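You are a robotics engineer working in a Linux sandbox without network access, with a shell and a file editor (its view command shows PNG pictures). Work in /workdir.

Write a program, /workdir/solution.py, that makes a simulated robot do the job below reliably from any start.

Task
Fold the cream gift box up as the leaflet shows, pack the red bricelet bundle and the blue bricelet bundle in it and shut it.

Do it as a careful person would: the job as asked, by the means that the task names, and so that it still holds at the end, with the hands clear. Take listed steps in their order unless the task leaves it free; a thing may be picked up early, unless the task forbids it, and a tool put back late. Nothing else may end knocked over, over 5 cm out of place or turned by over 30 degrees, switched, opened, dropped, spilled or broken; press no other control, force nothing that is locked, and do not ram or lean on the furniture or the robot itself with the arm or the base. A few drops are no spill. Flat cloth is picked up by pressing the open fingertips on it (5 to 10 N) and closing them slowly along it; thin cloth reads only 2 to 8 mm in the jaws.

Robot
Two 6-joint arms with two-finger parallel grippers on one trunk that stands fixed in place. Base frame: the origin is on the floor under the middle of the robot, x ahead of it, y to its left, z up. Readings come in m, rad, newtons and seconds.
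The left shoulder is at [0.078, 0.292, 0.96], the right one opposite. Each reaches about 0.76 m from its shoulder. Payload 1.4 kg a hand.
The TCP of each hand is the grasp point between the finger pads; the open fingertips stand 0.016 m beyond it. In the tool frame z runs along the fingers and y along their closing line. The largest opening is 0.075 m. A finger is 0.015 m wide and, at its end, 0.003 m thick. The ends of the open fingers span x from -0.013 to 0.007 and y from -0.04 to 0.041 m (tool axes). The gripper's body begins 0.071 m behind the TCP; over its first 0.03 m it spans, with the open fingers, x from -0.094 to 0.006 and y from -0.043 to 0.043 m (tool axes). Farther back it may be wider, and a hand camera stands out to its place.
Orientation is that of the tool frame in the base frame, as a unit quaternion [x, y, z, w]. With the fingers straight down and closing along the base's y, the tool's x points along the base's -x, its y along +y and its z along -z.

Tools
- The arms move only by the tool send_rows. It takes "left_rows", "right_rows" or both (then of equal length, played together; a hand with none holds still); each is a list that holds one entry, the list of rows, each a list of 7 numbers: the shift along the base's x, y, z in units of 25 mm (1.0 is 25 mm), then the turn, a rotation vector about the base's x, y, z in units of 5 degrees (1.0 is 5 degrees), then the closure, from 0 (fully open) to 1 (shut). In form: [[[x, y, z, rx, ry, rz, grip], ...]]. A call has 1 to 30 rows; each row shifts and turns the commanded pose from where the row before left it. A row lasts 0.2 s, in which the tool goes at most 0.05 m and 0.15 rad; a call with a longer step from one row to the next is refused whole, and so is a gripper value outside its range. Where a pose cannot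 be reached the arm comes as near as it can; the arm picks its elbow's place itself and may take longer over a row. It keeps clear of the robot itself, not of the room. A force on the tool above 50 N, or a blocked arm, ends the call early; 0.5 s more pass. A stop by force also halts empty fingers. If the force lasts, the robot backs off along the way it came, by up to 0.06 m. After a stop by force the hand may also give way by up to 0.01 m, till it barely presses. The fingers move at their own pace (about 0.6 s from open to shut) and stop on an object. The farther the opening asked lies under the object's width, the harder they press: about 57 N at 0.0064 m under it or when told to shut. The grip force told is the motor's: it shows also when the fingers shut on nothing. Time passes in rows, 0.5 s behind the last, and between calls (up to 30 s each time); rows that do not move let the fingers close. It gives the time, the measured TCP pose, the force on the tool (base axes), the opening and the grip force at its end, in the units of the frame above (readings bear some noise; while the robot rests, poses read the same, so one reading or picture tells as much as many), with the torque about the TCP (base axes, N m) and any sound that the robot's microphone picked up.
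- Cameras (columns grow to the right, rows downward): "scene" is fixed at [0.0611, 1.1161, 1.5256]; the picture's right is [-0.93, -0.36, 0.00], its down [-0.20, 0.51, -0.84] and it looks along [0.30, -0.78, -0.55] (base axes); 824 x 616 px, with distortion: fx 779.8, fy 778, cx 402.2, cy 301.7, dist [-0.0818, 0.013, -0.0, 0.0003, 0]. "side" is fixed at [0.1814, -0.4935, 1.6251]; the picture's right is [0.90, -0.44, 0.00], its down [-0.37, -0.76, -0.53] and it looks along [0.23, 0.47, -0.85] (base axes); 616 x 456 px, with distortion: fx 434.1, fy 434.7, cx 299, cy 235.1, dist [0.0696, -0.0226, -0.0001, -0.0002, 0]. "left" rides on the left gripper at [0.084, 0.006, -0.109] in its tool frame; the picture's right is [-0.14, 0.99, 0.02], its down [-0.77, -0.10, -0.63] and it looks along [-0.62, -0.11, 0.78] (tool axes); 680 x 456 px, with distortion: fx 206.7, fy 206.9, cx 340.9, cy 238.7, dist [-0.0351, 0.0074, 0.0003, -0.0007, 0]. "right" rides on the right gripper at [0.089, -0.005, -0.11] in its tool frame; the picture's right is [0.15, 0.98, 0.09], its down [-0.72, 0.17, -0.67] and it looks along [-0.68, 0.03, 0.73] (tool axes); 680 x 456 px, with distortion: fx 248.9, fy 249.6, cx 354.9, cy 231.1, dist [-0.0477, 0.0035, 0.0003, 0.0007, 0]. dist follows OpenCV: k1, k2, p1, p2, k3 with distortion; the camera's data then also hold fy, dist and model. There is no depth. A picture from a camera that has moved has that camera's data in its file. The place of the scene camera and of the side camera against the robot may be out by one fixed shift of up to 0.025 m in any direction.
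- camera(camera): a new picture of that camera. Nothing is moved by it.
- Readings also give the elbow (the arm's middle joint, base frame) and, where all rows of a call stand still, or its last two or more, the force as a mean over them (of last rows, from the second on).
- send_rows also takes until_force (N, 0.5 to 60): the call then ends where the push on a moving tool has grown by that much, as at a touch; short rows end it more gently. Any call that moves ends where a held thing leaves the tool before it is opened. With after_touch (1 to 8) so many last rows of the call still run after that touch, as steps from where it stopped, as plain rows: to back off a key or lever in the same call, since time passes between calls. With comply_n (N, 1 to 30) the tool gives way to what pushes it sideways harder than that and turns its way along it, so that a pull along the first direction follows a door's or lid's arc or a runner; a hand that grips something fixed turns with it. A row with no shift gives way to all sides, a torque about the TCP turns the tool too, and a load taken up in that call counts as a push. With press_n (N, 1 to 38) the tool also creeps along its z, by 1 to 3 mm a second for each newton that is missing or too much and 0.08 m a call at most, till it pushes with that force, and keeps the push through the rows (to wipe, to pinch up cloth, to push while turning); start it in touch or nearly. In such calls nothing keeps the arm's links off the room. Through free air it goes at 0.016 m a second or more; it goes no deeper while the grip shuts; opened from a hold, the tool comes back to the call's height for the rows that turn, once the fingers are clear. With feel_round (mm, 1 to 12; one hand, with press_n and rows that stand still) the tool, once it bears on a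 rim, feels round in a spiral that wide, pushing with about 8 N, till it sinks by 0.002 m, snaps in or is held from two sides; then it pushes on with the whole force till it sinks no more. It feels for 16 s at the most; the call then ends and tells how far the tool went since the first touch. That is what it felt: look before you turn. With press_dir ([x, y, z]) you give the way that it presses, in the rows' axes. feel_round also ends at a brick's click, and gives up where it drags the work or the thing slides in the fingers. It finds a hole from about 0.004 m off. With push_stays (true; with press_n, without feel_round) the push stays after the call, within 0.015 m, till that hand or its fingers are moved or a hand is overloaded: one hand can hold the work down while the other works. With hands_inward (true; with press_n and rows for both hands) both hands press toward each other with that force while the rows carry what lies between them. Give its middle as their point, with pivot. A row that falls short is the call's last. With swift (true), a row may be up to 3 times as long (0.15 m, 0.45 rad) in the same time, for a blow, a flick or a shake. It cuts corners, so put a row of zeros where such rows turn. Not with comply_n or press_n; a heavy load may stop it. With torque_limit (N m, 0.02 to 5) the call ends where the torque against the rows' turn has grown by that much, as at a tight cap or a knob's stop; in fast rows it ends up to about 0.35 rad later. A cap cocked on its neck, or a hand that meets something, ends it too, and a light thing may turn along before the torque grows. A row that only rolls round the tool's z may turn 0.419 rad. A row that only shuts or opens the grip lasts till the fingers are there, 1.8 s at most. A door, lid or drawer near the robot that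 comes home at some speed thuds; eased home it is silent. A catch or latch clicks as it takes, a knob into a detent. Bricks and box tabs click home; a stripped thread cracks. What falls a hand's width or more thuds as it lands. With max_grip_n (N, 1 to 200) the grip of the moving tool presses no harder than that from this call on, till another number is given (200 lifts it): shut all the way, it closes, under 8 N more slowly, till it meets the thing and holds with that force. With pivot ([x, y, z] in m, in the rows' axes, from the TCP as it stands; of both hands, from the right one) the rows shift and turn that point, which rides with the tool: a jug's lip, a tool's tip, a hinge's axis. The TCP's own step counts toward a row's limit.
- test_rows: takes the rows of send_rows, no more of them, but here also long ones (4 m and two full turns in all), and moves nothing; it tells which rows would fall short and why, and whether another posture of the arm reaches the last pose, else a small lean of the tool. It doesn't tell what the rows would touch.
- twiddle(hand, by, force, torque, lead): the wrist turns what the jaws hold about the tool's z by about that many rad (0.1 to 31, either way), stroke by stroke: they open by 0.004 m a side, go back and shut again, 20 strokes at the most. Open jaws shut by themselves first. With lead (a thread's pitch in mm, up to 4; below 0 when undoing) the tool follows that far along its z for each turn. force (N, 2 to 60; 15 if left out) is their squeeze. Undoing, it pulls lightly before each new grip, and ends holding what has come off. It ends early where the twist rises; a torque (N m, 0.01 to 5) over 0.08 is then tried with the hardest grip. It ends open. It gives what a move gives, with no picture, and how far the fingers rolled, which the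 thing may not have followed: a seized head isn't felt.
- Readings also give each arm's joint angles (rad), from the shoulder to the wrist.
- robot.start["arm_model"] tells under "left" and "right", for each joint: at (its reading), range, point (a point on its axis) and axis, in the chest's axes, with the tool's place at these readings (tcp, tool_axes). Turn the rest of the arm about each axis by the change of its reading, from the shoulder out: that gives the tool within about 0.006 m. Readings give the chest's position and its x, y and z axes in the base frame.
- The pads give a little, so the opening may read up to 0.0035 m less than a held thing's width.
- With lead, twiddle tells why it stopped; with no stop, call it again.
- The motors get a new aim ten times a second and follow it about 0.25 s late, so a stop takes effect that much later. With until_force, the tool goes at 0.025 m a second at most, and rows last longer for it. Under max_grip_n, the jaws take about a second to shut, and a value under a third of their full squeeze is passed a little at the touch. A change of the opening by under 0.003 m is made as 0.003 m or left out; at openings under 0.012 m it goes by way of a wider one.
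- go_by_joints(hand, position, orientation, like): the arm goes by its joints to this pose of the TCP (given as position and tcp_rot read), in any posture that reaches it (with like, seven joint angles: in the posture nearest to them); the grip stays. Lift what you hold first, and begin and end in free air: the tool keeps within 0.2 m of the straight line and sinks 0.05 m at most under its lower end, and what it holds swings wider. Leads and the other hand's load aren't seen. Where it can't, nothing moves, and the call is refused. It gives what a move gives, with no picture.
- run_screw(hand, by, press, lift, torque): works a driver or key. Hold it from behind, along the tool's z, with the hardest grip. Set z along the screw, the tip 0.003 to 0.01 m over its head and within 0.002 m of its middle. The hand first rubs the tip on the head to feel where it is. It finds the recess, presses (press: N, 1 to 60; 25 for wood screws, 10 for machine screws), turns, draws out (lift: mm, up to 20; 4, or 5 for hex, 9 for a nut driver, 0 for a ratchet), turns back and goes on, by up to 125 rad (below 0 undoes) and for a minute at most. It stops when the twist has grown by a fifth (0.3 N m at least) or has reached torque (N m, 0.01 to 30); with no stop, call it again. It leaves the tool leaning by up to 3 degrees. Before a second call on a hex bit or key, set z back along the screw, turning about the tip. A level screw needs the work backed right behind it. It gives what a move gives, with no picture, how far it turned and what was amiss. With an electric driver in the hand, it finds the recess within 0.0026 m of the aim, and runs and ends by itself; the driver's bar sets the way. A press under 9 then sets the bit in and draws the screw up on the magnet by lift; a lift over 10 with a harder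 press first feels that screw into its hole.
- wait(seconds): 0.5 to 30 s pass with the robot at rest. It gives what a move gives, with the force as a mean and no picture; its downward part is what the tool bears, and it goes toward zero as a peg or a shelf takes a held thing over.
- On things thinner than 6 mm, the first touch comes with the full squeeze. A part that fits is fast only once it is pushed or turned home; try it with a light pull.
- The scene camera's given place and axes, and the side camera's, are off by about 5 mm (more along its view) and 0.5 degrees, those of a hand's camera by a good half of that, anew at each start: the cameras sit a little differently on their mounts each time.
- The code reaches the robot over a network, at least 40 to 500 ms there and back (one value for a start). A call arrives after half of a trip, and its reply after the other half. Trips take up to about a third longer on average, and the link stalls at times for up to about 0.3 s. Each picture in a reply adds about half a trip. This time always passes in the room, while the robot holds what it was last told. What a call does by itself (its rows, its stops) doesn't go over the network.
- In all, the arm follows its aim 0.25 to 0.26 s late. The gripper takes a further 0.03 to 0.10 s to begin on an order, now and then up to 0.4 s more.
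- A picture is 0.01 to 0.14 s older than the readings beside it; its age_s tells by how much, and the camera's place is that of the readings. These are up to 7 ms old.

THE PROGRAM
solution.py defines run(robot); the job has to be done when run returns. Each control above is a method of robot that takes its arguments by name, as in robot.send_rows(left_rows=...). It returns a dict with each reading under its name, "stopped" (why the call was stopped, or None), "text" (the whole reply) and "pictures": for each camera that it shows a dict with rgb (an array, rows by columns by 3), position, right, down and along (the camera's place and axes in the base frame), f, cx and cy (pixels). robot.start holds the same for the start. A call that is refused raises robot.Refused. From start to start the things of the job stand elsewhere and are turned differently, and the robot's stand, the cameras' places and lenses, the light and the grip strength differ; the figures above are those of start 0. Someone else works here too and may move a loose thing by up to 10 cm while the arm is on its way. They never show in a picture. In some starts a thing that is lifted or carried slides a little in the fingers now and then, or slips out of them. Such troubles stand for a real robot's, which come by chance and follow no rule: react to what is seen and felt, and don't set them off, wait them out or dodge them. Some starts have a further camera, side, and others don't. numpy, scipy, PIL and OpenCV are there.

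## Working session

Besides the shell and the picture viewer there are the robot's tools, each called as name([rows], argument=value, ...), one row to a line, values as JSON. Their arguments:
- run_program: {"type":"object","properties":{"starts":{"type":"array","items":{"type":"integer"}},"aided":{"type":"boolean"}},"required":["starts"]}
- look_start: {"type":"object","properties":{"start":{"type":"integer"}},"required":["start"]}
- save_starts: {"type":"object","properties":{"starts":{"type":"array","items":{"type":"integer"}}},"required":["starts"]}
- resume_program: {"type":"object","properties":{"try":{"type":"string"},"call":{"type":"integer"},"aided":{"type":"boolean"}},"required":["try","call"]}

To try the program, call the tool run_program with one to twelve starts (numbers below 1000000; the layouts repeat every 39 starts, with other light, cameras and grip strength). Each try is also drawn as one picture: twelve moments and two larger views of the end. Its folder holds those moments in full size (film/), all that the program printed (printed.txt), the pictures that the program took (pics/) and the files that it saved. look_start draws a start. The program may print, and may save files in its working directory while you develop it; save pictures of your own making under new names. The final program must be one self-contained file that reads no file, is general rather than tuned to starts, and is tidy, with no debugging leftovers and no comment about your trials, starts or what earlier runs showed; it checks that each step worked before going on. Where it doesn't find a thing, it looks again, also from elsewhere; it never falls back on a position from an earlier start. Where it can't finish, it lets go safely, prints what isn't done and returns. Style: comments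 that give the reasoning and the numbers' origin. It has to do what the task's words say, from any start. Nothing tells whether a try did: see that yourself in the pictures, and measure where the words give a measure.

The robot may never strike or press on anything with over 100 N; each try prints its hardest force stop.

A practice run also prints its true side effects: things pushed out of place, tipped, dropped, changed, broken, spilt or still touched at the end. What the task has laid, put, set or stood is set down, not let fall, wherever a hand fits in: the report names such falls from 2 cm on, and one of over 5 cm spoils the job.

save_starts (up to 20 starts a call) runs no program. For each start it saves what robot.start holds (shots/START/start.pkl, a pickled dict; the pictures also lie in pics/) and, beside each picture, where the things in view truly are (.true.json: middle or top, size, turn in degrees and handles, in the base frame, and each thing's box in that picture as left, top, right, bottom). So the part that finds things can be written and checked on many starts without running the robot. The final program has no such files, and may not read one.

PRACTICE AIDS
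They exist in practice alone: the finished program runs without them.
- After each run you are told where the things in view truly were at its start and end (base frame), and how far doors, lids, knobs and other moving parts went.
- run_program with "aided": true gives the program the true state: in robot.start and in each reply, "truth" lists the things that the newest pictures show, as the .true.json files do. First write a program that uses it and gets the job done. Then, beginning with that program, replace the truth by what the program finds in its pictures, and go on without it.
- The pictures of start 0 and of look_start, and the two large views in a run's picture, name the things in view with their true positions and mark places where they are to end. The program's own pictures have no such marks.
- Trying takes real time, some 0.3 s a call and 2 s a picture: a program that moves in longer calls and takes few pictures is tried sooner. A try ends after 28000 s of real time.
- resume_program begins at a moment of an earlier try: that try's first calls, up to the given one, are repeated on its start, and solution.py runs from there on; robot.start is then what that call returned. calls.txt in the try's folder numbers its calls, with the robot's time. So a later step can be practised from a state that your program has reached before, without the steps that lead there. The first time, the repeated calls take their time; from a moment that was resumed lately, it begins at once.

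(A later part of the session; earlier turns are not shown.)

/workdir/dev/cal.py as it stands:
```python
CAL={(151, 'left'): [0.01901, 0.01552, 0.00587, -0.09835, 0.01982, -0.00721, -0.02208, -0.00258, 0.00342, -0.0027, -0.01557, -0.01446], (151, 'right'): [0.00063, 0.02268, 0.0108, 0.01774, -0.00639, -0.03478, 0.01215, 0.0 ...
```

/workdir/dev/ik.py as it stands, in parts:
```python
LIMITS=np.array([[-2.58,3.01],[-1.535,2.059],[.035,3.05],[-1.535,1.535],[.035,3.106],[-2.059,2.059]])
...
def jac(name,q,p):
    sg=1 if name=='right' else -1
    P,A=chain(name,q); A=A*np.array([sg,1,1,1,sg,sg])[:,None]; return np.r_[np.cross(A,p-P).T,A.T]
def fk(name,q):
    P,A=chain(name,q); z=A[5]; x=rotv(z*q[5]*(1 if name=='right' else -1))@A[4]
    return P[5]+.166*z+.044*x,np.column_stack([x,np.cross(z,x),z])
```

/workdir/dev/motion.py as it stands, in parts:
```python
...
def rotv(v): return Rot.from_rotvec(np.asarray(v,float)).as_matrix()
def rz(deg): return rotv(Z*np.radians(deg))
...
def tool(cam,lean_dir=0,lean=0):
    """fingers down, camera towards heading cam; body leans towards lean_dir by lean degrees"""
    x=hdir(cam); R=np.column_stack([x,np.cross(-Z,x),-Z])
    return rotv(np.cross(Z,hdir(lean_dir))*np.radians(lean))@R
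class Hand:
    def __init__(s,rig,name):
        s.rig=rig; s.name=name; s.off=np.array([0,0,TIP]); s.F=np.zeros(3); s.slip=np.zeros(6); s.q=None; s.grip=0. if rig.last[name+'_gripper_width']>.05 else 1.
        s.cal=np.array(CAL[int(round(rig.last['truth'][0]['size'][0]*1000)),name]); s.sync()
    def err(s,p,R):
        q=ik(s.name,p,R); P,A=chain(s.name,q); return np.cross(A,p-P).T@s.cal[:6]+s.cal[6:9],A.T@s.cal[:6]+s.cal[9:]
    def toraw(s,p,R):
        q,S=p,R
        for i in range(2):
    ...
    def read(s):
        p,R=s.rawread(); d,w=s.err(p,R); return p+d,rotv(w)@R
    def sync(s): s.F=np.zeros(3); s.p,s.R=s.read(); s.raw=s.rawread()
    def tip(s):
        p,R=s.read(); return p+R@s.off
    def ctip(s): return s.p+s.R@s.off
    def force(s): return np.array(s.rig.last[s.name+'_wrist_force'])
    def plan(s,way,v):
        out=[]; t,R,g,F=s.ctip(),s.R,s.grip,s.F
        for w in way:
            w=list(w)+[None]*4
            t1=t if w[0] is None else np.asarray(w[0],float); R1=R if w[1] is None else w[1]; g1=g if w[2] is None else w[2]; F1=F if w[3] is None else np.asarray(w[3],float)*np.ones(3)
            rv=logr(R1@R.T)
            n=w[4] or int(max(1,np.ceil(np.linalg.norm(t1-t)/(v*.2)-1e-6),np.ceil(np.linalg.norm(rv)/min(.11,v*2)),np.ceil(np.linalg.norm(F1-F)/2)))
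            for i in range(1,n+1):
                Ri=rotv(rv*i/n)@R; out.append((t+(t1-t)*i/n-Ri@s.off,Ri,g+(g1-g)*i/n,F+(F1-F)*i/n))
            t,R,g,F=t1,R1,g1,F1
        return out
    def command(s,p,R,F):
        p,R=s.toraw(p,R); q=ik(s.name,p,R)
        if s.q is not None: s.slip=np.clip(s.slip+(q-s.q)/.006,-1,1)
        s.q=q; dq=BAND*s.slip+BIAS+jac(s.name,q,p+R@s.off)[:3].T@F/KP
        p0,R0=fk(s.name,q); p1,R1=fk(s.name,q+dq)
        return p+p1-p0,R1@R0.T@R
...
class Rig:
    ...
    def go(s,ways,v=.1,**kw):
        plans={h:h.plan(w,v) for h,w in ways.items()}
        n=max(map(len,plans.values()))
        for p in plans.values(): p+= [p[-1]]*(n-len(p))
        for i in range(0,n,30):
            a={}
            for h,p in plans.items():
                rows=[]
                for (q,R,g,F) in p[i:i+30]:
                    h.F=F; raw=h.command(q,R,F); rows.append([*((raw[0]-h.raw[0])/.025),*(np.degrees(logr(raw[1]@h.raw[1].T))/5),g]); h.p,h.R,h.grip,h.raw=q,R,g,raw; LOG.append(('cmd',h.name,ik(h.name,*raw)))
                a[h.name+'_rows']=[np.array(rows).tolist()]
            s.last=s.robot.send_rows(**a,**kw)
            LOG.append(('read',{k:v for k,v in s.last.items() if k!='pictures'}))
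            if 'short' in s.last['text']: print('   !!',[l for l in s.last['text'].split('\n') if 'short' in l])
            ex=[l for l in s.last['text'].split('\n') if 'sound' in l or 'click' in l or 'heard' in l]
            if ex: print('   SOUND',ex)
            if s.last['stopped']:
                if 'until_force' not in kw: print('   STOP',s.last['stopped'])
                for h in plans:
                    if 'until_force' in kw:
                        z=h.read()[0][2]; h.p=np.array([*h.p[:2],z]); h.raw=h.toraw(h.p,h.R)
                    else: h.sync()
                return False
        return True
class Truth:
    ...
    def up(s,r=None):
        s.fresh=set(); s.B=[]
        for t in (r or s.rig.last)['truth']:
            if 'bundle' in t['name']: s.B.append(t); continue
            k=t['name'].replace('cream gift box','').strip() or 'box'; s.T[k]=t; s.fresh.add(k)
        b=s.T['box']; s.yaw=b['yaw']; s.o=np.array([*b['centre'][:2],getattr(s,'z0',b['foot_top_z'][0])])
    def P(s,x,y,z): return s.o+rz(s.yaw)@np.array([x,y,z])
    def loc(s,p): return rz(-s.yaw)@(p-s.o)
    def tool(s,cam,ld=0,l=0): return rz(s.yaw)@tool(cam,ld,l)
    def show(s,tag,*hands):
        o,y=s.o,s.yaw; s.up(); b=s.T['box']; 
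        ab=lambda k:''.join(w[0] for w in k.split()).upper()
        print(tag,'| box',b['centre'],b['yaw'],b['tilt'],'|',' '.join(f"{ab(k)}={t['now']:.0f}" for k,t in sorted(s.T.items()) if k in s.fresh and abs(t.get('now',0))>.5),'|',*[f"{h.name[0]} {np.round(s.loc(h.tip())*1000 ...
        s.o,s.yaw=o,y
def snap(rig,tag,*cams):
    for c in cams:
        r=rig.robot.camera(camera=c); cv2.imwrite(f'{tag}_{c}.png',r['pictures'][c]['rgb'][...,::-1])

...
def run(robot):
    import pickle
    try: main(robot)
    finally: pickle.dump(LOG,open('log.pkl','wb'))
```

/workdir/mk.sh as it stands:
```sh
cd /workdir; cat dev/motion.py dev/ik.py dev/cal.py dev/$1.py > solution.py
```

```bash
cd /workdir
python3 - <<'E'
s=open('dev/motion.py').read()
s=s.replace("s.F=np.zeros(3)","s.F=np.zeros(6)").replace("np.asarray(w[3],float)*np.ones(3)","wrench(w[3])").replace("jac(s.name,q,p+R@s.off)[:3].T@F","jac(s.name,q,p+R@s.off).T@F")
s=s.replace("class Hand:","def wrench(f): f=np.atleast_1d(np.asarray(f,float)); return np.r_[f,np.zeros(6-len(f))]\ndef gap(w): return float(np.clip(1-w/.075,0,1))\nclass Hand:")
s=s.replace("F{np.round(rz(-s.yaw)@h.force()).astype(int).tolist()}","F{np.round(rz(-s.yaw)@h.force()).astype(int).tolist()} w{s.rig.last[h.name+'_gripper_width']*1000:.0f}/{s.rig.last[h.name+'_finger_force']:.0f}")
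open('dev/motion.py','w').write(s)
E
cat > dev/e6.py <<'E'
def scoop(rig,T,h,edge,out,cam,name,press=20,sq=14,amax=36):
    """edge: point on table at card edge; out: unit vector pointing away from the crease"""
    ax=np.cross(out,Z); R0=T.tool(cam)   # +rotation about ax raises outer finger
    Rt=lambda a:rotv(ax*np.radians(a))@R0
    u=lambda a:rotv(ax*np.radians(a))@out
    w=.073; a0=-7
    outer=lambda p,a,w,f:(p-u(a)*w/2,Rt(a),gap(w),np.r_[-Z*f,np.cross(u(a)*w/2,-Z*f)])
    rig.go({h:[outer(edge+out*.007+Z*.08,a0,w,0),outer(edge+out*.007+Z*.008,a0,w,0)]},v=.15,max_grip_n=sq)
    p=edge-out*.002-Z*.001
    rig.go({h:[outer(edge+out*.007,a0,w,1),outer(p-out*.008,a0,w,0)]},v=.02); T.show('touch',h)
    p=h.tip()+u(a0)*w/2; p[2]=edge[2]
    rig.go({h:[outer(p,a0,w,0),outer(p,a0,w,press)]},v=.02); T.show('press',h)
    rig.go({h:[outer(p,-2.5,w-.006,press)+(4,)]},v=.02); T.show('level',h)
    q=p-u(-2.5)*(w-.006); w1=w-.008
    inner=lambda a,m:(q+u(a)*w1/2,Rt(a),gap(.045),np.r_[-Z*press,np.cross(-u(a)*w1/2,-Z*press)+ax*m])
    k=list(inner(-2,0)); k[2]=gap(w-.012)
    rig.go({h:[k+[4]]},v=.02); T.show('shift',h)
    for a in (5,14,25,amax):
        rig.go({h:[inner(a,.3)]},v=.03); T.show(f'roll {a}',h)
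    snap(rig,name,h.name)
    w2=rig.last[h.name+'_gripper_width']
    rig.go({h:[(h.tip(),None,gap(w2),-Z*4),(h.tip()+Z*.02+out*.006,None,0,0),(h.tip()+Z*.06,R0)]}); T.show('rel',h)
def main(robot):
    rig=Rig(robot); L,R=rig.L,rig.R; T=Truth(rig); W,D,H=T.W,T.D,T.H; print(W,D,H)
    rig.go({L:[([.35,.4,.95],)]})
    e=rz(T.yaw)[:,0]; scoop(rig,T,R,T.P(-W/2-H,0,0),-e,-90,'a'); T.up()
    e=rz(T.yaw)[:,0]; scoop(rig,T,R,T.P(W/2+H,-.04,0),e,-90,'b',25,20)
E
sh mk.sh e6
```

```text
(no output)
```

run_program(starts=[9], aided=true)

```text
start 9: the program ran to its end; ended at 43 s after 24 calls; force stops 0; side effects: gift box left side is still touched; picture: runs/017_start9/film.png
truly, at the start (base frame, m): cream gift box middle [0.405, -0.016, 0.738], turned 6.0 degrees; bricelet bundle middle [0.553, -0.382, 0.749], turned -113.0 degrees; cream gift box inside top [0.405, -0.015, 0.739], turned 6.0 degrees; bricelet bundle middle [0.401, 0.48, 0.749], turned -152.0 degrees; cream gift box lid middle [0.384, 0.196, 0.738], turned to 0.0 degrees (shut 90.0, open 0.0); cream gift box left lid wing middle [0.293, 0.191, 0.738], turned to 0.0 degrees (shut 90.0, open 0.0); cream gift box back wall middle [0.394, 0.093, 0.738], turned to -0.0 degrees (shut 90.0, open 0.0); cream gift box left back ear middle [0.294, 0.082, 0.738], turned to 0.0 degrees (shut 90.0, open 0.0); cream gift box lid flap middle [0.375, 0.296, 0.738], turned to 0.0 degrees (shut 90.0, open 0.0); cream gift box right lid wing middle [0.475, 0.209, 0.738], turned to 0.0 degrees (shut 90.0, open 0.0); cream gift box right back ear middle [0.495, 0.102, 0.738], turned to 0.0 degrees (shut 90.0, open 0.0); cream gift box left side middle [0.304, -0.026, 0.738], turned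 to -0.0 degrees (shut 90.0, open 0.0); cream gift box right side middle [0.506, -0.007, 0.738], turned to -0.0 degrees (shut 90.0, open 0.0); cream gift box front wall middle [0.416, -0.125, 0.738], turned to -0.0 degrees (shut 90.0, open 0.0); cream gift box left front ear middle [0.315, -0.134, 0.738], turned to -0.0 degrees (shut 90.0, open 0.0); cream gift box inner wall middle [0.421, -0.182, 0.738], turned to -0.0 degrees (shut 90.0, open 0.0)
truly, at the end (base frame, m): cream gift box middle [0.382, 0.057, 0.739], turned 2.0 degrees; bricelet bundle middle [0.553, -0.382, 0.749], turned -113.0 degrees; cream gift box inside top [0.382, 0.059, 0.74], turned 2.0 degrees; bricelet bundle middle [0.401, 0.48, 0.749], turned -152.0 degrees; cream gift box left side middle [0.281, 0.053, 0.738], turned to 0.9 degrees (shut 90.0, open 0.0); cream gift box left front ear middle [0.285, -0.055, 0.738], turned to 0.1 degrees (shut 90.0, open 0.0); cream gift box left back ear middle [0.276, 0.162, 0.738], turned to 0.1 degrees (shut 90.0, open 0.0); cream gift box front wall middle [0.386, -0.052, 0.739], turned to 0.2 degrees (shut 90.0, open 0.0); cream gift box back wall middle [0.378, 0.167, 0.739], turned to 0.3 degrees (shut 90.0, open 0.0); cream gift box wall top middle [0.388, -0.081, 0.739], turned to -0.0 degrees (shut 90.0, open 0.0); cream gift box inner wall middle [0.389, -0.109, 0.739], turned to -0.0 degrees (shut 90.0, open 0.0); cream gift box right side middle [0.484, 0.061, 0.741], turned to 0.1 degrees (shut 90.0, open 0.0); cream gift box right front ear middle [0.488, -0.047, 0.741], turned to 0.1 degrees (shut 90.0, open 0.0); cream gift box left lid wing middle [0.282, 0.27, 0.738], turned to 0.3 degrees (shut 90.0, open 0.0); cream gift box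 right back ear middle [0.479, 0.17, 0.741], turned to 0.0 degrees (shut 90.0, open 0.0); cream gift box lid flap middle [0.369, 0.37, 0.74], turned to 0.0 degrees (shut 90.0, open 0.0)
truly, parts that move: cream gift box lid turns from 90 (shut) to 0 (open) degrees: 0 at the start, -0.1 to 0 on the way, -0 at the end; cream gift box left lid wing turns from 90 (shut) to 0 (open) degrees: 0 at the start, 0 to 0.3 on the way, 0.3 at the end; cream gift box back wall turns from 90 (shut) to 0 (open) degrees: -0 at the start, -0 to 0.3 on the way, 0.3 at the end; cream gift box left back ear turns from 90 (shut) to 0 (open) degrees: 0 at the start, 0 to 0.1 on the way, 0.1 at the end; cream gift box lid flap turns from 90 (shut) to 0 (open) degrees: 0 at the start, 0 to 0 on the way, 0 at the end; cream gift box right lid wing turns from 90 (shut) to 0 (open) degrees: 0 at the start, 0 to 0 on the way, 0 at the end; cream gift box right back ear turns from 90 (shut) to 0 (open) degrees: 0 at the start, 0 to 0.1 on the way, 0 at the end; cream gift box left side turns from 90 (shut) to 0 (open) degrees: -0 at the start, -0 to 10.9 on the way, 0.9 at the end
/0
press | box [0.417, -0.015, 0.738] 7.0 0 |  | r [-93, 0, 0] F[-3, -2, 17] w75/0
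level | box [0.417, -0.015, 0.738] 7.0 0 |  | r [-96, 0, -4] F[-6, -4, 18] w68/0
shift | box [0.417, -0.015, 0.738] 7.0 0 | LS=2 | r [-97, 0, -3] F[0, 1, 17] w67/10
roll 5 | box [0.417, -0.015, 0.738] 7.0 0 | LS=11 | r [-97, -1, 1] F[-3, -1, 17] w66/11
roll 14 | box [0.416, -0.015, 0.738] 7.0 0 | LS=4 | r [-91, 1, 4] F[-2, 0, 19] w52/0
roll 25 | box [0.415, -0.015, 0.738] 7.0 0 | LS=4 | r [-86, 1, 6] F[-4, -3, 16] w46/0
roll 36 | box [0.445, 0.009, 0.738] 6.0 0 | LS=4 | r [-80, 2, 6] F[-25, -15, 21] w44/0
   !! ['right hand out of reach, approached as far as the arm can: row 2 (row 2: joint 4 at its end (1 is at the shoulder); short by 0.005 m and 0.017 rad)']
rel | box [0.463, 0.025, 0.738] 6.0 0 | LS=5 | r [-76, 3, 5] F[-16, -11, 23] w44/0
   !! ['right hand out of reach, approached as far as the arm can: row 1 (row 1: joint 4 at its end (1 is at the shoulder); short by 0.03 m and 0.035 rad)']
touch | box [0.475, 0.033, 0.738] 6.0 0 | LS=5 | r [-97, 2, 7] F[7, 3, 23] w74/0
   !! ["right hand out of reach, approached as far as the arm can: row 5 (row 5: the arm would meet the robot's body; short by 0.003 m and 0.0 rad)"]
press | box [0.408, 0.055, 0.738] 3.0 0 | LS=5 | r [-109, 2, 1] F[12, -3, 26] w75/4
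level | box [0.404, 0.056, 0.738] 3.0 0 | LS=5 | r [-106, 2, -1] F[11, -3, 26] w66/3
shift | box [0.4, 0.056, 0.738] 3.0 0 | LS=5 | r [-100, 3, -1] F[8, -1, 22] w61/1
roll 5 | box [0.392, 0.057, 0.738] 3.0 0 |  | r [-102, 2, -3] F[8, 2, 17] w46/1
   !! ["right hand out of reach, approached as far as the arm can: row 2 (row 2: the arm would meet the robot's body; short by 0.006 m and 0.017 rad)"]
roll 14 | box [0.382, 0.057, 0.739] 2.0 1 | LS=1 | r [-102, 0, -2] F[10, 2, 17] w46/0
   !! ["right hand out of reach, approached as far as the arm can: row 1 (row 1: the arm would meet the robot's body; short by 0.006 m and 0.017 rad)"]
roll 25 | box [0.382, 0.057, 0.739] 2.0 1 | LS=1 | r [-102, 0, -2] F[10, 1, 18] w46/0
   !! ["right hand out of reach, approached as far as the arm can: row 1 (row 1: the arm would meet the robot's body; short by 0.005 m and 0.035 rad)"]
roll 36 | box [0.382, 0.057, 0.739] 2.0 1 | LS=1 | r [-102, 0, -2] F[9, 1, 18] w46/0
   !! ["right hand out of reach, approached as far as the arm can: row 1 (row 1: the arm would meet the robot's body; short by 0.007 m and 0.017 rad)"]
rel | box [0.382, 0.057, 0.739] 2.0 1 | LS=1 | r [-102, 0, -2] F[9, 1, 18] w46/0
```

```bash
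cd /workdir && python3 - <<'E'
s=open('dev/motion.py').read()
s=s.replace("        p0,R0=fk(s.name,q);","        m=np.minimum(q+dq-LIMITS[:,0],LIMITS[:,1]-q-dq); m[2]=min(q[2],q[2]+dq[2])-.26\n        if m.min()<0: raise SystemExit(print('LIMIT',s.name,m.argmin()+1,p.round(3)))\n        p0,R0=fk(s.name,q);")
s=s.replace("if 'short' in s.last['text']: print('   !!',[l for l in s.last['text'].split('\\n') if 'short' in l])","if 'short' in s.last['text']: raise SystemExit(print('   !!',[l[:6]+l[60:] for l in s.last['text'].split('\\n') if 'short' in l]))")
s=s.replace("    try: main(robot)\n","    try: main(robot)\n    except SystemExit: pass\n")
s=s.replace("print(tag,'| box',b['centre'],b['yaw'],b['tilt'],'|',","print(tag,'|',*[round(v*1000) for v in b['centre'][:2]],round(b['yaw']),b['tilt'],'|',")
s=s.replace("{np.round(s.loc(h.tip())*1000).astype(int).tolist()} F{np.round(rz(-s.yaw)@h.force()).astype(int).tolist()}","{ints(s.loc(h.tip())*1000)} F{ints(rz(-s.yaw)@h.force())}")
s=s.replace("class Hand:","def ints(v): return ','.join(str(int(round(x))) for x in v)\nclass Hand:")
open('dev/motion.py','w').write(s)
s=open('dev/e6.py').read()
s=s.replace("for a in (5,14,25,amax)","for a in (4,9,15,24)").replace("-e,-90,'a')","-e,-90,'a',28,26)").replace("'b',25,20)","'b',30,36)")
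s=s.replace("    snap(rig,name,h.name)\n","").replace("T.show(f'roll {a}',h)","T.show(f'roll {a}',h); snap(rig,name+str(a),h.name)")
open('dev/e6.py','w').write(s)
E
sh mk.sh e6
```

```text
(no output)
```

run_program(starts=[9], aided=true)

```text
start 9: the program ran to its end; ended at 27 s after 15 calls; force stops 0; side effects: none; picture: runs/018_start9/film.png
truly, at the start (base frame, m): cream gift box middle [0.405, -0.016, 0.738], turned 6.0 degrees; bricelet bundle middle [0.553, -0.382, 0.749], turned -113.0 degrees; cream gift box inside top [0.405, -0.015, 0.739], turned 6.0 degrees; bricelet bundle middle [0.401, 0.48, 0.749], turned -152.0 degrees; cream gift box lid middle [0.384, 0.196, 0.738], turned to 0.0 degrees (shut 90.0, open 0.0); cream gift box left lid wing middle [0.293, 0.191, 0.738], turned to 0.0 degrees (shut 90.0, open 0.0); cream gift box back wall middle [0.394, 0.093, 0.738], turned to -0.0 degrees (shut 90.0, open 0.0); cream gift box left back ear middle [0.294, 0.082, 0.738], turned to 0.0 degrees (shut 90.0, open 0.0); cream gift box lid flap middle [0.375, 0.296, 0.738], turned to 0.0 degrees (shut 90.0, open 0.0); cream gift box right lid wing middle [0.475, 0.209, 0.738], turned to 0.0 degrees (shut 90.0, open 0.0); cream gift box right back ear middle [0.495, 0.102, 0.738], turned to 0.0 degrees (shut 90.0, open 0.0); cream gift box left side middle [0.304, -0.026, 0.738], turned to -0.0 degrees (shut 90.0, open 0.0); cream gift box right side middle [0.506, -0.007, 0.738], turned to -0.0 degrees (shut 90.0, open 0.0); cream gift box front wall middle [0.416, -0.125, 0.738], turned to -0.0 degrees (shut 90.0, open 0.0); cream gift box left front ear middle [0.315, -0.134, 0.738], turned to -0.0 degrees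 (shut 90.0, open 0.0); cream gift box inner wall middle [0.421, -0.182, 0.738], turned to -0.0 degrees (shut 90.0, open 0.0)
truly, at the end (base frame, m): cream gift box middle [0.418, -0.015, 0.738], turned 8.0 degrees; bricelet bundle middle [0.553, -0.382, 0.749], turned -113.0 degrees; cream gift box inside top [0.418, -0.013, 0.739], turned 8.0 degrees; bricelet bundle middle [0.401, 0.48, 0.749], turned -152.0 degrees; cream gift box left side middle [0.318, -0.028, 0.738], turned to 0.1 degrees (shut 90.0, open 0.0); cream gift box left front ear middle [0.332, -0.135, 0.738], turned to 0.0 degrees (shut 90.0, open 0.0); cream gift box left back ear middle [0.304, 0.08, 0.738], turned to 0.0 degrees (shut 90.0, open 0.0); cream gift box front wall middle [0.433, -0.124, 0.738], turned to 0.0 degrees (shut 90.0, open 0.0); cream gift box back wall middle [0.404, 0.094, 0.738], turned to -0.0 degrees (shut 90.0, open 0.0); cream gift box wall top middle [0.437, -0.152, 0.738], turned to -0.0 degrees (shut 90.0, open 0.0); cream gift box inner wall middle [0.44, -0.18, 0.738], turned to -0.0 degrees (shut 90.0, open 0.0); cream gift box right side middle [0.519, -0.002, 0.738], turned to 0.0 degrees (shut 90.0, open 0.0); cream gift box left lid wing middle [0.3, 0.188, 0.738], turned to 0.0 degrees (shut 90.0, open 0.0); cream gift box right front ear middle [0.533, -0.109, 0.738], turned to 0.1 degrees (shut 90.0, open 0.0); cream gift box right back ear middle [0.505, 0.106, 0.738], turned to 0.0 degrees (shut 90.0, open 0.0); cream gift box lid middle [0.39, 0.197, 0.738], turned to 0.0 degrees (shut 90.0, open 0.0)
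truly, parts that move: cream gift box lid turns from 90 (shut) to 0 (open) degrees: 0 at the start, 0 to 0 on the way, 0 at the end; cream gift box left lid wing turns from 90 (shut) to 0 (open) degrees: 0 at the start, 0 to 0 on the way, 0 at the end; cream gift box back wall turns from 90 (shut) to 0 (open) degrees: -0 at the start, -0 to -0 on the way, -0 at the end; cream gift box left back ear turns from 90 (shut) to 0 (open) degrees: 0 at the start, 0 to 0 on the way, 0 at the end; cream gift box lid flap turns from 90 (shut) to 0 (open) degrees: 0 at the start, 0 to 0 on the way, 0 at the end; cream gift box right lid wing turns from 90 (shut) to 0 (open) degrees: 0 at the start, 0 to 0 on the way, 0 at the end; cream gift box right back ear turns from 90 (shut) to 0 (open) degrees: 0 at the start, 0 to 0 on the way, 0 at the end; cream gift box left side turns from 90 (shut) to 0 (open) degrees: -0 at the start, -0 to 10.8 on the way, 0.1 at the end
0.151 0.168 0.05125427165470634
touch | 416 -15 7 0 |  | r -90,1,5 F-4,-3,2 w75/0
press | 417 -15 7 0 |  | r -94,0,-2 F0,1,24 w75/0
level | 417 -15 7 0 |  | r -96,0,-5 F-5,-2,25 w68/0
shift | 417 -15 7 0 | LS=1 | r -100,-2,-6 F-1,1,24 w67/23
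roll 4 | 417 -15 7 0 | LS=10 | r -101,-1,-2 F0,2,24 w61/15
roll 9 | 418 -15 8 0 |  | r -103,3,0 F0,-2,25 w45/0
roll 15 | 418 -15 8 0 |  | r -101,2,3 F-2,0,24 w45/0
roll 24 | 418 -15 8 0 |  | r -98,3,5 F-2,-2,23 w44/0
rel | 418 -15 8 0 |  | r -98,2,66 F7,5,-1 w75/0
LIMIT right 4 [ 0.488 -0.036  0.842]
```

```bash
cd /workdir
cat > dev/e7.py <<'E'
def scoop(rig,T,h,g,hinge,out,H,Rt,name,P,a1,a0=0,N=25):
    rad=lambda a:out*np.cos(np.radians(a))+Z*np.sin(np.radians(a))
    p=hinge+out*(H*np.cos(np.radians(a0))+.008)
    rig.go({h:[(p+Z*.06,Rt,1,0),(p+Z*.005,)]},v=.15)
    rig.go({h:[(p-Z*.001,),(p-out*.007-Z*.001,None,None,-out*6-Z,6),(None,None,None,-out*P-Z,4)],g:[(None,None,None,-N*Z,8),(None,None,None,-N*Z+out*(P-6),4)]},v=.02); T.show(f'push {P}',h)
    c=h.tip(); c[2]=min(c[2],hinge[2]+.001)
    for aa in (range(a0+2,a0+15,3),range(a0+17,a1+1,3)):
        rig.go({h:[(c+H*(rad(a)-rad(a0)),None,None,-P*rad(a-a0)+rad(a+90)*min(5,(a-a0)*.3)*(a0==0),1) for a in aa]}); T.show(f'  up {aa[-1]}',h)
    rig.go({h:[(h.tip(),None,None,0),(h.tip()+out*.03,)],g:[(None,None,None,-16*Z,7)]}); T.show(f'  unload',h)
    return T.T[name]['now']
def main(robot):
    rig=Rig(robot); L,R=rig.L,rig.R; T=Truth(rig); W,D,H=T.W,T.D,T.H; print(W,D,H)
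    hp=T.P(.03,0,0)
    rig.go({L:[(hp+Z*.08,T.tool(150,85,32),1),(hp+Z*.015,)],R:[(T.P(-W/2-H-.01,-.05,.1),T.tool(-90,-110,24),1)]},v=.15)
    rig.go({L:[(hp-Z*.002,),(None,None,None,-16*Z)]},v=.03); T.show('hold',L)
    a=0
    for Rt,P in ((T.tool(-90,-95,20),14),(T.tool(-90,-120,23),14),(T.tool(-90,-120,23),18)):
        T.up(); e=rz(T.yaw)[:,0]
        a=scoop(rig,T,R,L,T.P(-W/2,0,0),-e,H,Rt,'left side',P,35)
        if a>10: break
    else: return
    T.up(); Rt=T.tool(-90,-125,35)
    pol=lambda r,a:T.P(-W/2-r*np.cos(np.radians(a)),0,r*np.sin(np.radians(a)))
    rig.go({R:[(pol(H+.015,5)+Z*.03,Rt,1),(pol(H+.015,5),),(pol(H-.005,6),)]})
    a0=15
    for a1 in (60,90,110,130,150):
        rig.go({R:[(pol(.034,a),) for a in range(a0,a1+1,5)]},v=.05); T.show(f'arc {a1}',R); a0=a1-45
        rig.go({R:[(pol(.034,a),) for a in range(a1,a0-1,-15)]},v=.05); T.show(f'   rel')
    snap(rig,'b','right')
    for i in range(2):
        rig.last=robot.wait(seconds=25); T.show('wait')
E
sh mk.sh e7
```

```text
(no output)
```

run_program(starts=[9], aided=true)

```text
start 9: the program ran to its end; ended at 95 s after 21 calls; force stops 0; side effects: gift box is still touched; gift box left side is still touched; picture: runs/019_start9/film.png
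truly, at the start (base frame, m): cream gift box middle [0.405, -0.016, 0.738], turned 6.0 degrees; bricelet bundle middle [0.553, -0.382, 0.749], turned -113.0 degrees; cream gift box inside top [0.405, -0.015, 0.739], turned 6.0 degrees; bricelet bundle middle [0.401, 0.48, 0.749], turned -152.0 degrees; cream gift box lid middle [0.384, 0.196, 0.738], turned to 0.0 degrees (shut 90.0, open 0.0); cream gift box left lid wing middle [0.293, 0.191, 0.738], turned to 0.0 degrees (shut 90.0, open 0.0); cream gift box back wall middle [0.394, 0.093, 0.738], turned to -0.0 degrees (shut 90.0, open 0.0); cream gift box left back ear middle [0.294, 0.082, 0.738], turned to 0.0 degrees (shut 90.0, open 0.0); cream gift box lid flap middle [0.375, 0.296, 0.738], turned to 0.0 degrees (shut 90.0, open 0.0); cream gift box right lid wing middle [0.475, 0.209, 0.738], turned to 0.0 degrees (shut 90.0, open 0.0); cream gift box right back ear middle [0.495, 0.102, 0.738], turned to 0.0 degrees (shut 90.0, open 0.0); cream gift box left side middle [0.304, -0.026, 0.738], turned to -0.0 degrees (shut 90.0, open 0.0); cream gift box right side middle [0.506, -0.007, 0.738], turned to -0.0 degrees (shut 90.0, open 0.0); cream gift box front wall middle [0.416, -0.125, 0.738], turned to -0.0 degrees (shut 90.0, open 0.0); cream gift box left front ear middle [0.315, -0.134, 0.738], turned to -0.0 degrees (shut 90.0, open 0.0); cream gift box inner wall middle [0.421, -0.182, 0.738], turned to -0.0 degrees (shut 90.0, open 0.0)
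truly, at the end (base frame, m): cream gift box middle [0.418, -0.017, 0.738], turned 8.0 degrees; bricelet bundle middle [0.553, -0.382, 0.749], turned -113.0 degrees; cream gift box inside top [0.418, -0.016, 0.739], turned 8.0 degrees; bricelet bundle middle [0.401, 0.48, 0.749], turned -152.0 degrees; cream gift box left side middle [0.319, -0.031, 0.745], turned to 17.2 degrees (shut 90.0, open 0.0); cream gift box right side middle [0.519, -0.003, 0.738], turned to 0.0 degrees (shut 90.0, open 0.0); cream gift box left front ear middle [0.334, -0.138, 0.745], turned to 0.0 degrees (shut 90.0, open 0.0); cream gift box back wall middle [0.403, 0.091, 0.738], turned to 0.0 degrees (shut 90.0, open 0.0); cream gift box right back ear middle [0.503, 0.105, 0.738], turned to 0.1 degrees (shut 90.0, open 0.0); cream gift box left back ear middle [0.303, 0.077, 0.745], turned to 0.0 degrees (shut 90.0, open 0.0); cream gift box front wall middle [0.434, -0.126, 0.738], turned to 0.0 degrees (shut 90.0, open 0.0); cream gift box right front ear middle [0.534, -0.11, 0.738], turned to 0.0 degrees (shut 90.0, open 0.0); cream gift box wall top middle [0.438, -0.154, 0.738], turned to -0.0 degrees (shut 90.0, open 0.0); cream gift box inner wall middle [0.442, -0.182, 0.738], turned to -0.0 degrees (shut 90.0, open 0.0); cream gift box lid middle [0.388, 0.195, 0.738], turned to -0.0 degrees (shut 90.0, open 0.0); cream gift box right lid wing middle [0.478, 0.211, 0.738], turned to 0.0 degrees (shut 90.0, open 0.0)
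truly, parts that move: cream gift box lid turns from 90 (shut) to 0 (open) degrees: 0 at the start, 0 to 0 on the way, -0 at the end; cream gift box left lid wing turns from 90 (shut) to 0 (open) degrees: 0 at the start, 0 to 0 on the way, 0 at the end; cream gift box back wall turns from 90 (shut) to 0 (open) degrees: -0 at the start, -0 to -0 on the way, 0 at the end; cream gift box left back ear turns from 90 (shut) to 0 (open) degrees: 0 at the start, 0 to 0 on the way, 0 at the end; cream gift box lid flap turns from 90 (shut) to 0 (open) degrees: 0 at the start, 0 to 0 on the way, 0 at the end; cream gift box right lid wing turns from 90 (shut) to 0 (open) degrees: 0 at the start, 0 to 0 on the way, 0 at the end; cream gift box right back ear turns from 90 (shut) to 0 (open) degrees: 0 at the start, 0 to 0.1 on the way, 0.1 at the end; cream gift box left side turns from 90 (shut) to 0 (open) degrees: -0 at the start, -0 to 30.2 on the way, 17.2 at the end
0.151 0.168 0.05125427165470634
hold | 405 -16 6 0 |  | l 30,3,-3 F0,1,18 w0/45
push 14 | 405 -16 6 0 |  | r -124,-2,2 F-20,-4,4 w0/44
  up 14 | 405 -16 6 0 | LS=11 | r -121,-2,14 F-15,-1,-4 w0/45
  up 35 | 405 -17 6 0 | LS=30 | r -115,-1,28 F-16,1,1 w0/45
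  unload | 405 -17 6 0 | LS=10 | r -144,-2,30 F4,3,-3 w0/46
arc 60 | 406 -16 6 0 | LS=19 | r -124,-4,15 F-6,1,-4 w0/45
   rel | 406 -16 6 0 | LS=8 |
arc 90 | 408 -17 6 0 | LS=20 | r -123,-6,14 F-12,-2,2 w0/45
   rel | 408 -17 6 0 | LS=18 |
arc 110 | 413 -16 7 0 | LS=14 | r -125,-7,9 F-12,-1,3 w0/45
   rel | 413 -16 7 0 | LS=23 |
arc 130 | 416 -16 8 0 | LS=7 | r -126,-6,2 F-12,-1,5 w0/46
   rel | 416 -16 8 0 | LS=22 |
arc 150 | 417 -16 8 0 | LS=7 | r -126,-6,1 F-18,-7,17 w0/45
   rel | 417 -16 8 0 | LS=17 |
wait | 417 -17 8 0 | LS=17 |
wait | 418 -17 8 0 | LS=17 |
```

```bash
cd /workdir
python3 - <<'E'
s=open('dev/e7.py').read()
s=s.replace("(range(a0+2,a0+15,3),range(a0+17,a1+1,3))","(range(a0+2,a0+36,3),range(a0+38,51,3),range(53,a1+1,3))").replace("P,35)","P,68)").replace("if a>10: break","if a>25: break")
s=s.replace("(pol(H+.015,5),),(pol(H-.005,6),)","(pol(H+.015,15),),(pol(H-.005,15),)").replace("a0=15\n","a0=25\n").replace("(60,90,110,130,150)","(80,95,110,125,140)").replace("a0=a1-45","a0=a1-60")
s=s.replace("[(pol(.034,a),) for a in range(a0,a1+1,5)]","[(pol(.038,a),None,None,min(6,(a-a0)/5)*(pol(1,a+90)-pol(0,0))) for a in range(a0,a1+1,5)]").replace("[(pol(.034,a),) for a in range(a1,a0-1,-15)]","[(pol(.038,a),None,None,0) for a in range(a1,a0-1,-15)]")
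open('dev/e7.py','w').write(s)
E
sh mk.sh e7
```

```text
(no output)
```

run_program(starts=[9], aided=true)

```text
start 9: the program ran to its end; ended at 130 s after 34 calls; force stops 0; side effects: gift box is still touched; picture: runs/020_start9/film.png
truly, at the start (base frame, m): cream gift box middle [0.405, -0.016, 0.738], turned 6.0 degrees; bricelet bundle middle [0.553, -0.382, 0.749], turned -113.0 degrees; cream gift box inside top [0.405, -0.015, 0.739], turned 6.0 degrees; bricelet bundle middle [0.401, 0.48, 0.749], turned -152.0 degrees; cream gift box lid middle [0.384, 0.196, 0.738], turned to 0.0 degrees (shut 90.0, open 0.0); cream gift box left lid wing middle [0.293, 0.191, 0.738], turned to 0.0 degrees (shut 90.0, open 0.0); cream gift box back wall middle [0.394, 0.093, 0.738], turned to -0.0 degrees (shut 90.0, open 0.0); cream gift box left back ear middle [0.294, 0.082, 0.738], turned to 0.0 degrees (shut 90.0, open 0.0); cream gift box lid flap middle [0.375, 0.296, 0.738], turned to 0.0 degrees (shut 90.0, open 0.0); cream gift box right lid wing middle [0.475, 0.209, 0.738], turned to 0.0 degrees (shut 90.0, open 0.0); cream gift box right back ear middle [0.495, 0.102, 0.738], turned to 0.0 degrees (shut 90.0, open 0.0); cream gift box left side middle [0.304, -0.026, 0.738], turned to -0.0 degrees (shut 90.0, open 0.0); cream gift box right side middle [0.506, -0.007, 0.738], turned to -0.0 degrees (shut 90.0, open 0.0); cream gift box front wall middle [0.416, -0.125, 0.738], turned to -0.0 degrees (shut 90.0, open 0.0); cream gift box left front ear middle [0.315, -0.134, 0.738], turned to -0.0 degrees (shut 90.0, open 0.0); cream gift box inner wall middle [0.421, -0.182, 0.738], turned to -0.0 degrees (shut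 90.0, open 0.0)
truly, at the end (base frame, m): cream gift box middle [0.406, -0.017, 0.738], turned 6.0 degrees; bricelet bundle middle [0.553, -0.382, 0.749], turned -113.0 degrees; cream gift box inside top [0.406, -0.015, 0.739], turned 6.0 degrees; bricelet bundle middle [0.401, 0.48, 0.749], turned -152.0 degrees; cream gift box left side middle [0.312, -0.027, 0.755], turned to 42.2 degrees (shut 90.0, open 0.0); cream gift box right side middle [0.507, -0.007, 0.738], turned to 0.1 degrees (shut 90.0, open 0.0); cream gift box left front ear middle [0.323, -0.134, 0.755], turned to 0.0 degrees (shut 90.0, open 0.0); cream gift box back wall middle [0.395, 0.092, 0.738], turned to 0.0 degrees (shut 90.0, open 0.0); cream gift box right back ear middle [0.496, 0.101, 0.738], turned to 0.0 degrees (shut 90.0, open 0.0); cream gift box left back ear middle [0.301, 0.082, 0.755], turned to 0.0 degrees (shut 90.0, open 0.0); cream gift box front wall middle [0.417, -0.126, 0.738], turned to 0.1 degrees (shut 90.0, open 0.0); cream gift box right front ear middle [0.518, -0.114, 0.738], turned to 0.0 degrees (shut 90.0, open 0.0); cream gift box wall top middle [0.42, -0.155, 0.738], turned to -0.0 degrees (shut 90.0, open 0.0); cream gift box inner wall middle [0.423, -0.183, 0.738], turned to -0.0 degrees (shut 90.0, open 0.0); cream gift box lid middle [0.385, 0.196, 0.738], turned to -0.1 degrees (shut 90.0, open 0.0); cream gift box right lid wing middle [0.475, 0.208, 0.738], turned to 0.0 degrees (shut 90.0, open 0.0)
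truly, parts that move: cream gift box lid turns from 90 (shut) to 0 (open) degrees: 0 at the start, -0.1 to 0 on the way, -0.1 at the end; cream gift box left lid wing turns from 90 (shut) to 0 (open) degrees: 0 at the start, 0 to 0 on the way, 0 at the end; cream gift box back wall turns from 90 (shut) to 0 (open) degrees: -0 at the start, -0 to 0.1 on the way, 0 at the end; cream gift box left back ear turns from 90 (shut) to 0 (open) degrees: 0 at the start, 0 to 0 on the way, 0 at the end; cream gift box lid flap turns from 90 (shut) to 0 (open) degrees: 0 at the start, 0 to 0 on the way, 0 at the end; cream gift box right lid wing turns from 90 (shut) to 0 (open) degrees: 0 at the start, 0 to 0 on the way, 0 at the end; cream gift box right back ear turns from 90 (shut) to 0 (open) degrees: 0 at the start, 0 to 0 on the way, 0 at the end; cream gift box left side turns from 90 (shut) to 0 (open) degrees: -0 at the start, -0 to 56.3 on the way, 42.2 at the end
0.151 0.168 0.05125427165470634
hold | 405 -16 6 0 |  | l 30,3,-3 F0,1,18 w0/45
push 14 | 405 -16 6 0 |  | r -123,-2,3 F-18,-4,6 w0/44
  up 35 | 405 -17 6 0 | LS=1 | r -12,15,69 F-3,-3,-1 w0/46
  up 50 | 405 -17 6 0 | LS=1 | r -20,5,65 F-2,-2,-1 w0/45
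  up 68 | 405 -17 6 0 | LS=1 | r -39,-9,46 F-5,-3,1 w0/45
  unload | 405 -17 6 0 | LS=1 | r -69,-10,46 F5,3,-1 w0/46
push 14 | 406 -16 6 0 |  | r -124,-4,3 F-15,-1,7 w0/45
  up 35 | 406 -17 6 0 | LS=27 | r -117,-4,27 F-14,1,-1 w0/44
  up 50 | 406 -17 6 0 | LS=37 | r -114,-4,33 F-14,2,0 w0/45
  up 68 | 406 -17 6 0 | LS=52 | r -106,-4,41 F-13,0,5 w0/45
  unload | 406 -17 6 0 | LS=23 | r -135,-4,42 F2,0,-1 w0/45
push 18 | 406 -17 6 0 | LS=23 | r -118,-3,4 F-22,-4,4 w0/45
  up 35 | 406 -17 6 0 | LS=56 | r -5,7,82 F0,0,-5 w0/45
  up 50 | 406 -17 6 0 | LS=56 | r -23,-5,68 F-3,-1,-1 w0/45
  up 68 | 406 -17 6 0 | LS=56 | r -48,-20,47 F-5,-3,0 w0/46
  unload | 406 -17 6 0 | LS=56 | r -78,-21,47 F5,2,-2 w0/45
arc 80 | 406 -17 6 0 | LS=56 | r -40,12,68 F-2,-1,0 w0/45
   rel | 406 -17 6 0 | LS=25 |
arc 95 | 406 -17 6 0 | LS=42 | r -32,6,62 F-4,-3,0 w0/46
   rel | 406 -17 6 0 | LS=36 |
arc 110 | 406 -17 6 0 | LS=42 | r -31,1,51 F-3,-2,0 w0/45
   rel | 406 -17 6 0 | LS=42 |
arc 125 | 406 -17 6 0 | LS=42 | r -31,-4,38 F-3,-1,1 w0/46
   rel | 406 -17 6 0 | LS=42 |
arc 140 | 406 -17 6 0 | LS=42 | r -35,-8,22 F-5,-1,2 w0/45
   rel | 406 -17 6 0 | LS=42 |
wait | 406 -17 6 0 | LS=42 |
wait | 406 -17 6 0 | LS=42 |
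```

```bash
cd /workdir && cat >> dev/motion.py <<'E'
def resumed(rig,dz=.07):
    """after resume_program: lift both hands, then make the commanded pose known"""
    rig.go({h:[(h.ctip()+Z*dz,)] for h in (rig.L,rig.R)})
    for h in (rig.L,rig.R): h.sync()
E
cat > dev/e8.py <<'E'
def main(robot):
    rig=Rig(robot); L,R=rig.L,rig.R; T=Truth(rig); W,D,H=T.W,T.D,T.H; resumed(rig)
    rig.go({L:[([.35,.4,.92],)]})
    for a1,t in ((90,0),(90,5),(90,20),(110,0),(110,5),(120,0),(120,20)):
        T.up(); a0=max(T.T['left side']['now'],70); c=T.P(-W/2,-.0,.0015); e=rz(T.yaw)[:,0]
        rad=lambda a:-e*np.cos(np.radians(a))+Z*np.sin(np.radians(a))
        Rt=lambda a:T.tool(-90,180,90-a)@rotv([0,-.3,0])
        rig.go({R:[(c+rad(a0)*.07-e*.01,Rt(a0),0,0),(c+rad(a0)*.022-e*.005,),(None,None,gap(.03),None,4),(c+rad(a0)*.012,),(None,None,1,None,5)]},max_grip_n=40); T.show('pinch',R)
        rig.go({R:[(c+rad(a)*.012,Rt(a),1,-Z*4) for a in np.linspace(a0,a1,8)]}); T.show(f'lean {a1}',R)
        if t: rig.last=robot.wait(seconds=t)
        rig.go({R:[(c+rad(a)*.012,Rt(a),1,-Z*2) for a in np.linspace(a1,a1-20,4)]+[(c+rad(a1-20)*.02,None,gap(.05),0,3),(c+rad(a1-20)*.08,)]}); T.show(f'  rel after {t}s')
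E
sh mk.sh e8
```

```text
(no output)
```

resume_program(try="020_start9", call=34, aided=true)

```text
start 9: the program ran to its end; ended at 132 s after 1 calls; force stops 0; side effects: the hand isn't clear of gift box; picture: runs/021_start9/film.png
truly, at the start (base frame, m): cream gift box middle [0.405, -0.016, 0.738], turned 6.0 degrees; bricelet bundle middle [0.553, -0.382, 0.749], turned -113.0 degrees; cream gift box inside top [0.405, -0.015, 0.739], turned 6.0 degrees; bricelet bundle middle [0.401, 0.48, 0.749], turned -152.0 degrees; cream gift box lid middle [0.384, 0.196, 0.738], turned to 0.0 degrees (shut 90.0, open 0.0); cream gift box left lid wing middle [0.293, 0.191, 0.738], turned to 0.0 degrees (shut 90.0, open 0.0); cream gift box back wall middle [0.394, 0.093, 0.738], turned to -0.0 degrees (shut 90.0, open 0.0); cream gift box left back ear middle [0.294, 0.082, 0.738], turned to 0.0 degrees (shut 90.0, open 0.0); cream gift box lid flap middle [0.375, 0.296, 0.738], turned to 0.0 degrees (shut 90.0, open 0.0); cream gift box right lid wing middle [0.475, 0.209, 0.738], turned to 0.0 degrees (shut 90.0, open 0.0); cream gift box right back ear middle [0.495, 0.102, 0.738], turned to 0.0 degrees (shut 90.0, open 0.0); cream gift box left side middle [0.304, -0.026, 0.738], turned to -0.0 degrees (shut 90.0, open 0.0); cream gift box right side middle [0.506, -0.007, 0.738], turned to -0.0 degrees (shut 90.0, open 0.0); cream gift box front wall middle [0.416, -0.125, 0.738], turned to -0.0 degrees (shut 90.0, open 0.0); cream gift box left front ear middle [0.315, -0.134, 0.738], turned to -0.0 degrees (shut 90.0, open 0.0); cream gift box inner wall middle [0.421, -0.182, 0.738], turned to -0.0 degrees (shut 90.0,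 open 0.0)
truly, at the end (base frame, m): cream gift box middle [0.395, -0.002, 0.738], turned 6.0 degrees; bricelet bundle middle [0.553, -0.382, 0.749], turned -113.0 degrees; cream gift box inside top [0.395, -0.001, 0.739], turned 6.0 degrees; bricelet bundle middle [0.401, 0.48, 0.749], turned -152.0 degrees; cream gift box back wall middle [0.384, 0.107, 0.738], turned to 0.0 degrees (shut 90.0, open 0.0); cream gift box right side middle [0.496, 0.007, 0.738], turned to 0.1 degrees (shut 90.0, open 0.0); cream gift box left side middle [0.3, -0.012, 0.755], turned to 42.4 degrees (shut 90.0, open 0.0); cream gift box right back ear middle [0.485, 0.116, 0.738], turned to 0.0 degrees (shut 90.0, open 0.0); cream gift box left back ear middle [0.29, 0.097, 0.755], turned to 0.0 degrees (shut 90.0, open 0.0); cream gift box left front ear middle [0.311, -0.119, 0.755], turned to 0.0 degrees (shut 90.0, open 0.0); cream gift box front wall middle [0.406, -0.111, 0.738], turned to -0.0 degrees (shut 90.0, open 0.0); cream gift box right front ear middle [0.506, -0.1, 0.738], turned to 0.0 degrees (shut 90.0, open 0.0); cream gift box wall top middle [0.408, -0.14, 0.738], turned to 0.0 degrees (shut 90.0, open 0.0); cream gift box lid middle [0.374, 0.21, 0.738], turned to -0.0 degrees (shut 90.0, open 0.0); cream gift box right lid wing middle [0.464, 0.223, 0.738], turned to 0.0 degrees (shut 90.0, open 0.0); cream gift box inner wall middle [0.411, -0.168, 0.738], turned to 0.0 degrees (shut 90.0, open 0.0)
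truly, parts that move: cream gift box lid turns from 90 (shut) to 0 (open) degrees: 0 at the start, -0.1 to 0 on the way, -0 at the end; cream gift box left lid wing turns from 90 (shut) to 0 (open) degrees: 0 at the start, 0 to 0 on the way, 0 at the end; cream gift box back wall turns from 90 (shut) to 0 (open) degrees: -0 at the start, -0 to 0.1 on the way, 0 at the end; cream gift box left back ear turns from 90 (shut) to 0 (open) degrees: 0 at the start, 0 to 0 on the way, 0 at the end; cream gift box lid flap turns from 90 (shut) to 0 (open) degrees: 0 at the start, 0 to 0 on the way, 0 at the end; cream gift box right lid wing turns from 90 (shut) to 0 (open) degrees: 0 at the start, 0 to 0 on the way, 0 at the end; cream gift box right back ear turns from 90 (shut) to 0 (open) degrees: 0 at the start, 0 to 0 on the way, 0 at the end; cream gift box left side turns from 90 (shut) to 0 (open) degrees: -0 at the start, -0 to 56.3 on the way, 42.4 at the end
LIMIT left 4 [0.355 0.399 0.946]
```

```bash
cd /workdir && sed -i 's/rig.go({L:\[(\[.35,.4,.92\],)\]})/rig.go({L:[([.35,.4,.88],tool(180,180,10))]})/' dev/e8.py && sh mk.sh e8
```

```text
(no output)
```

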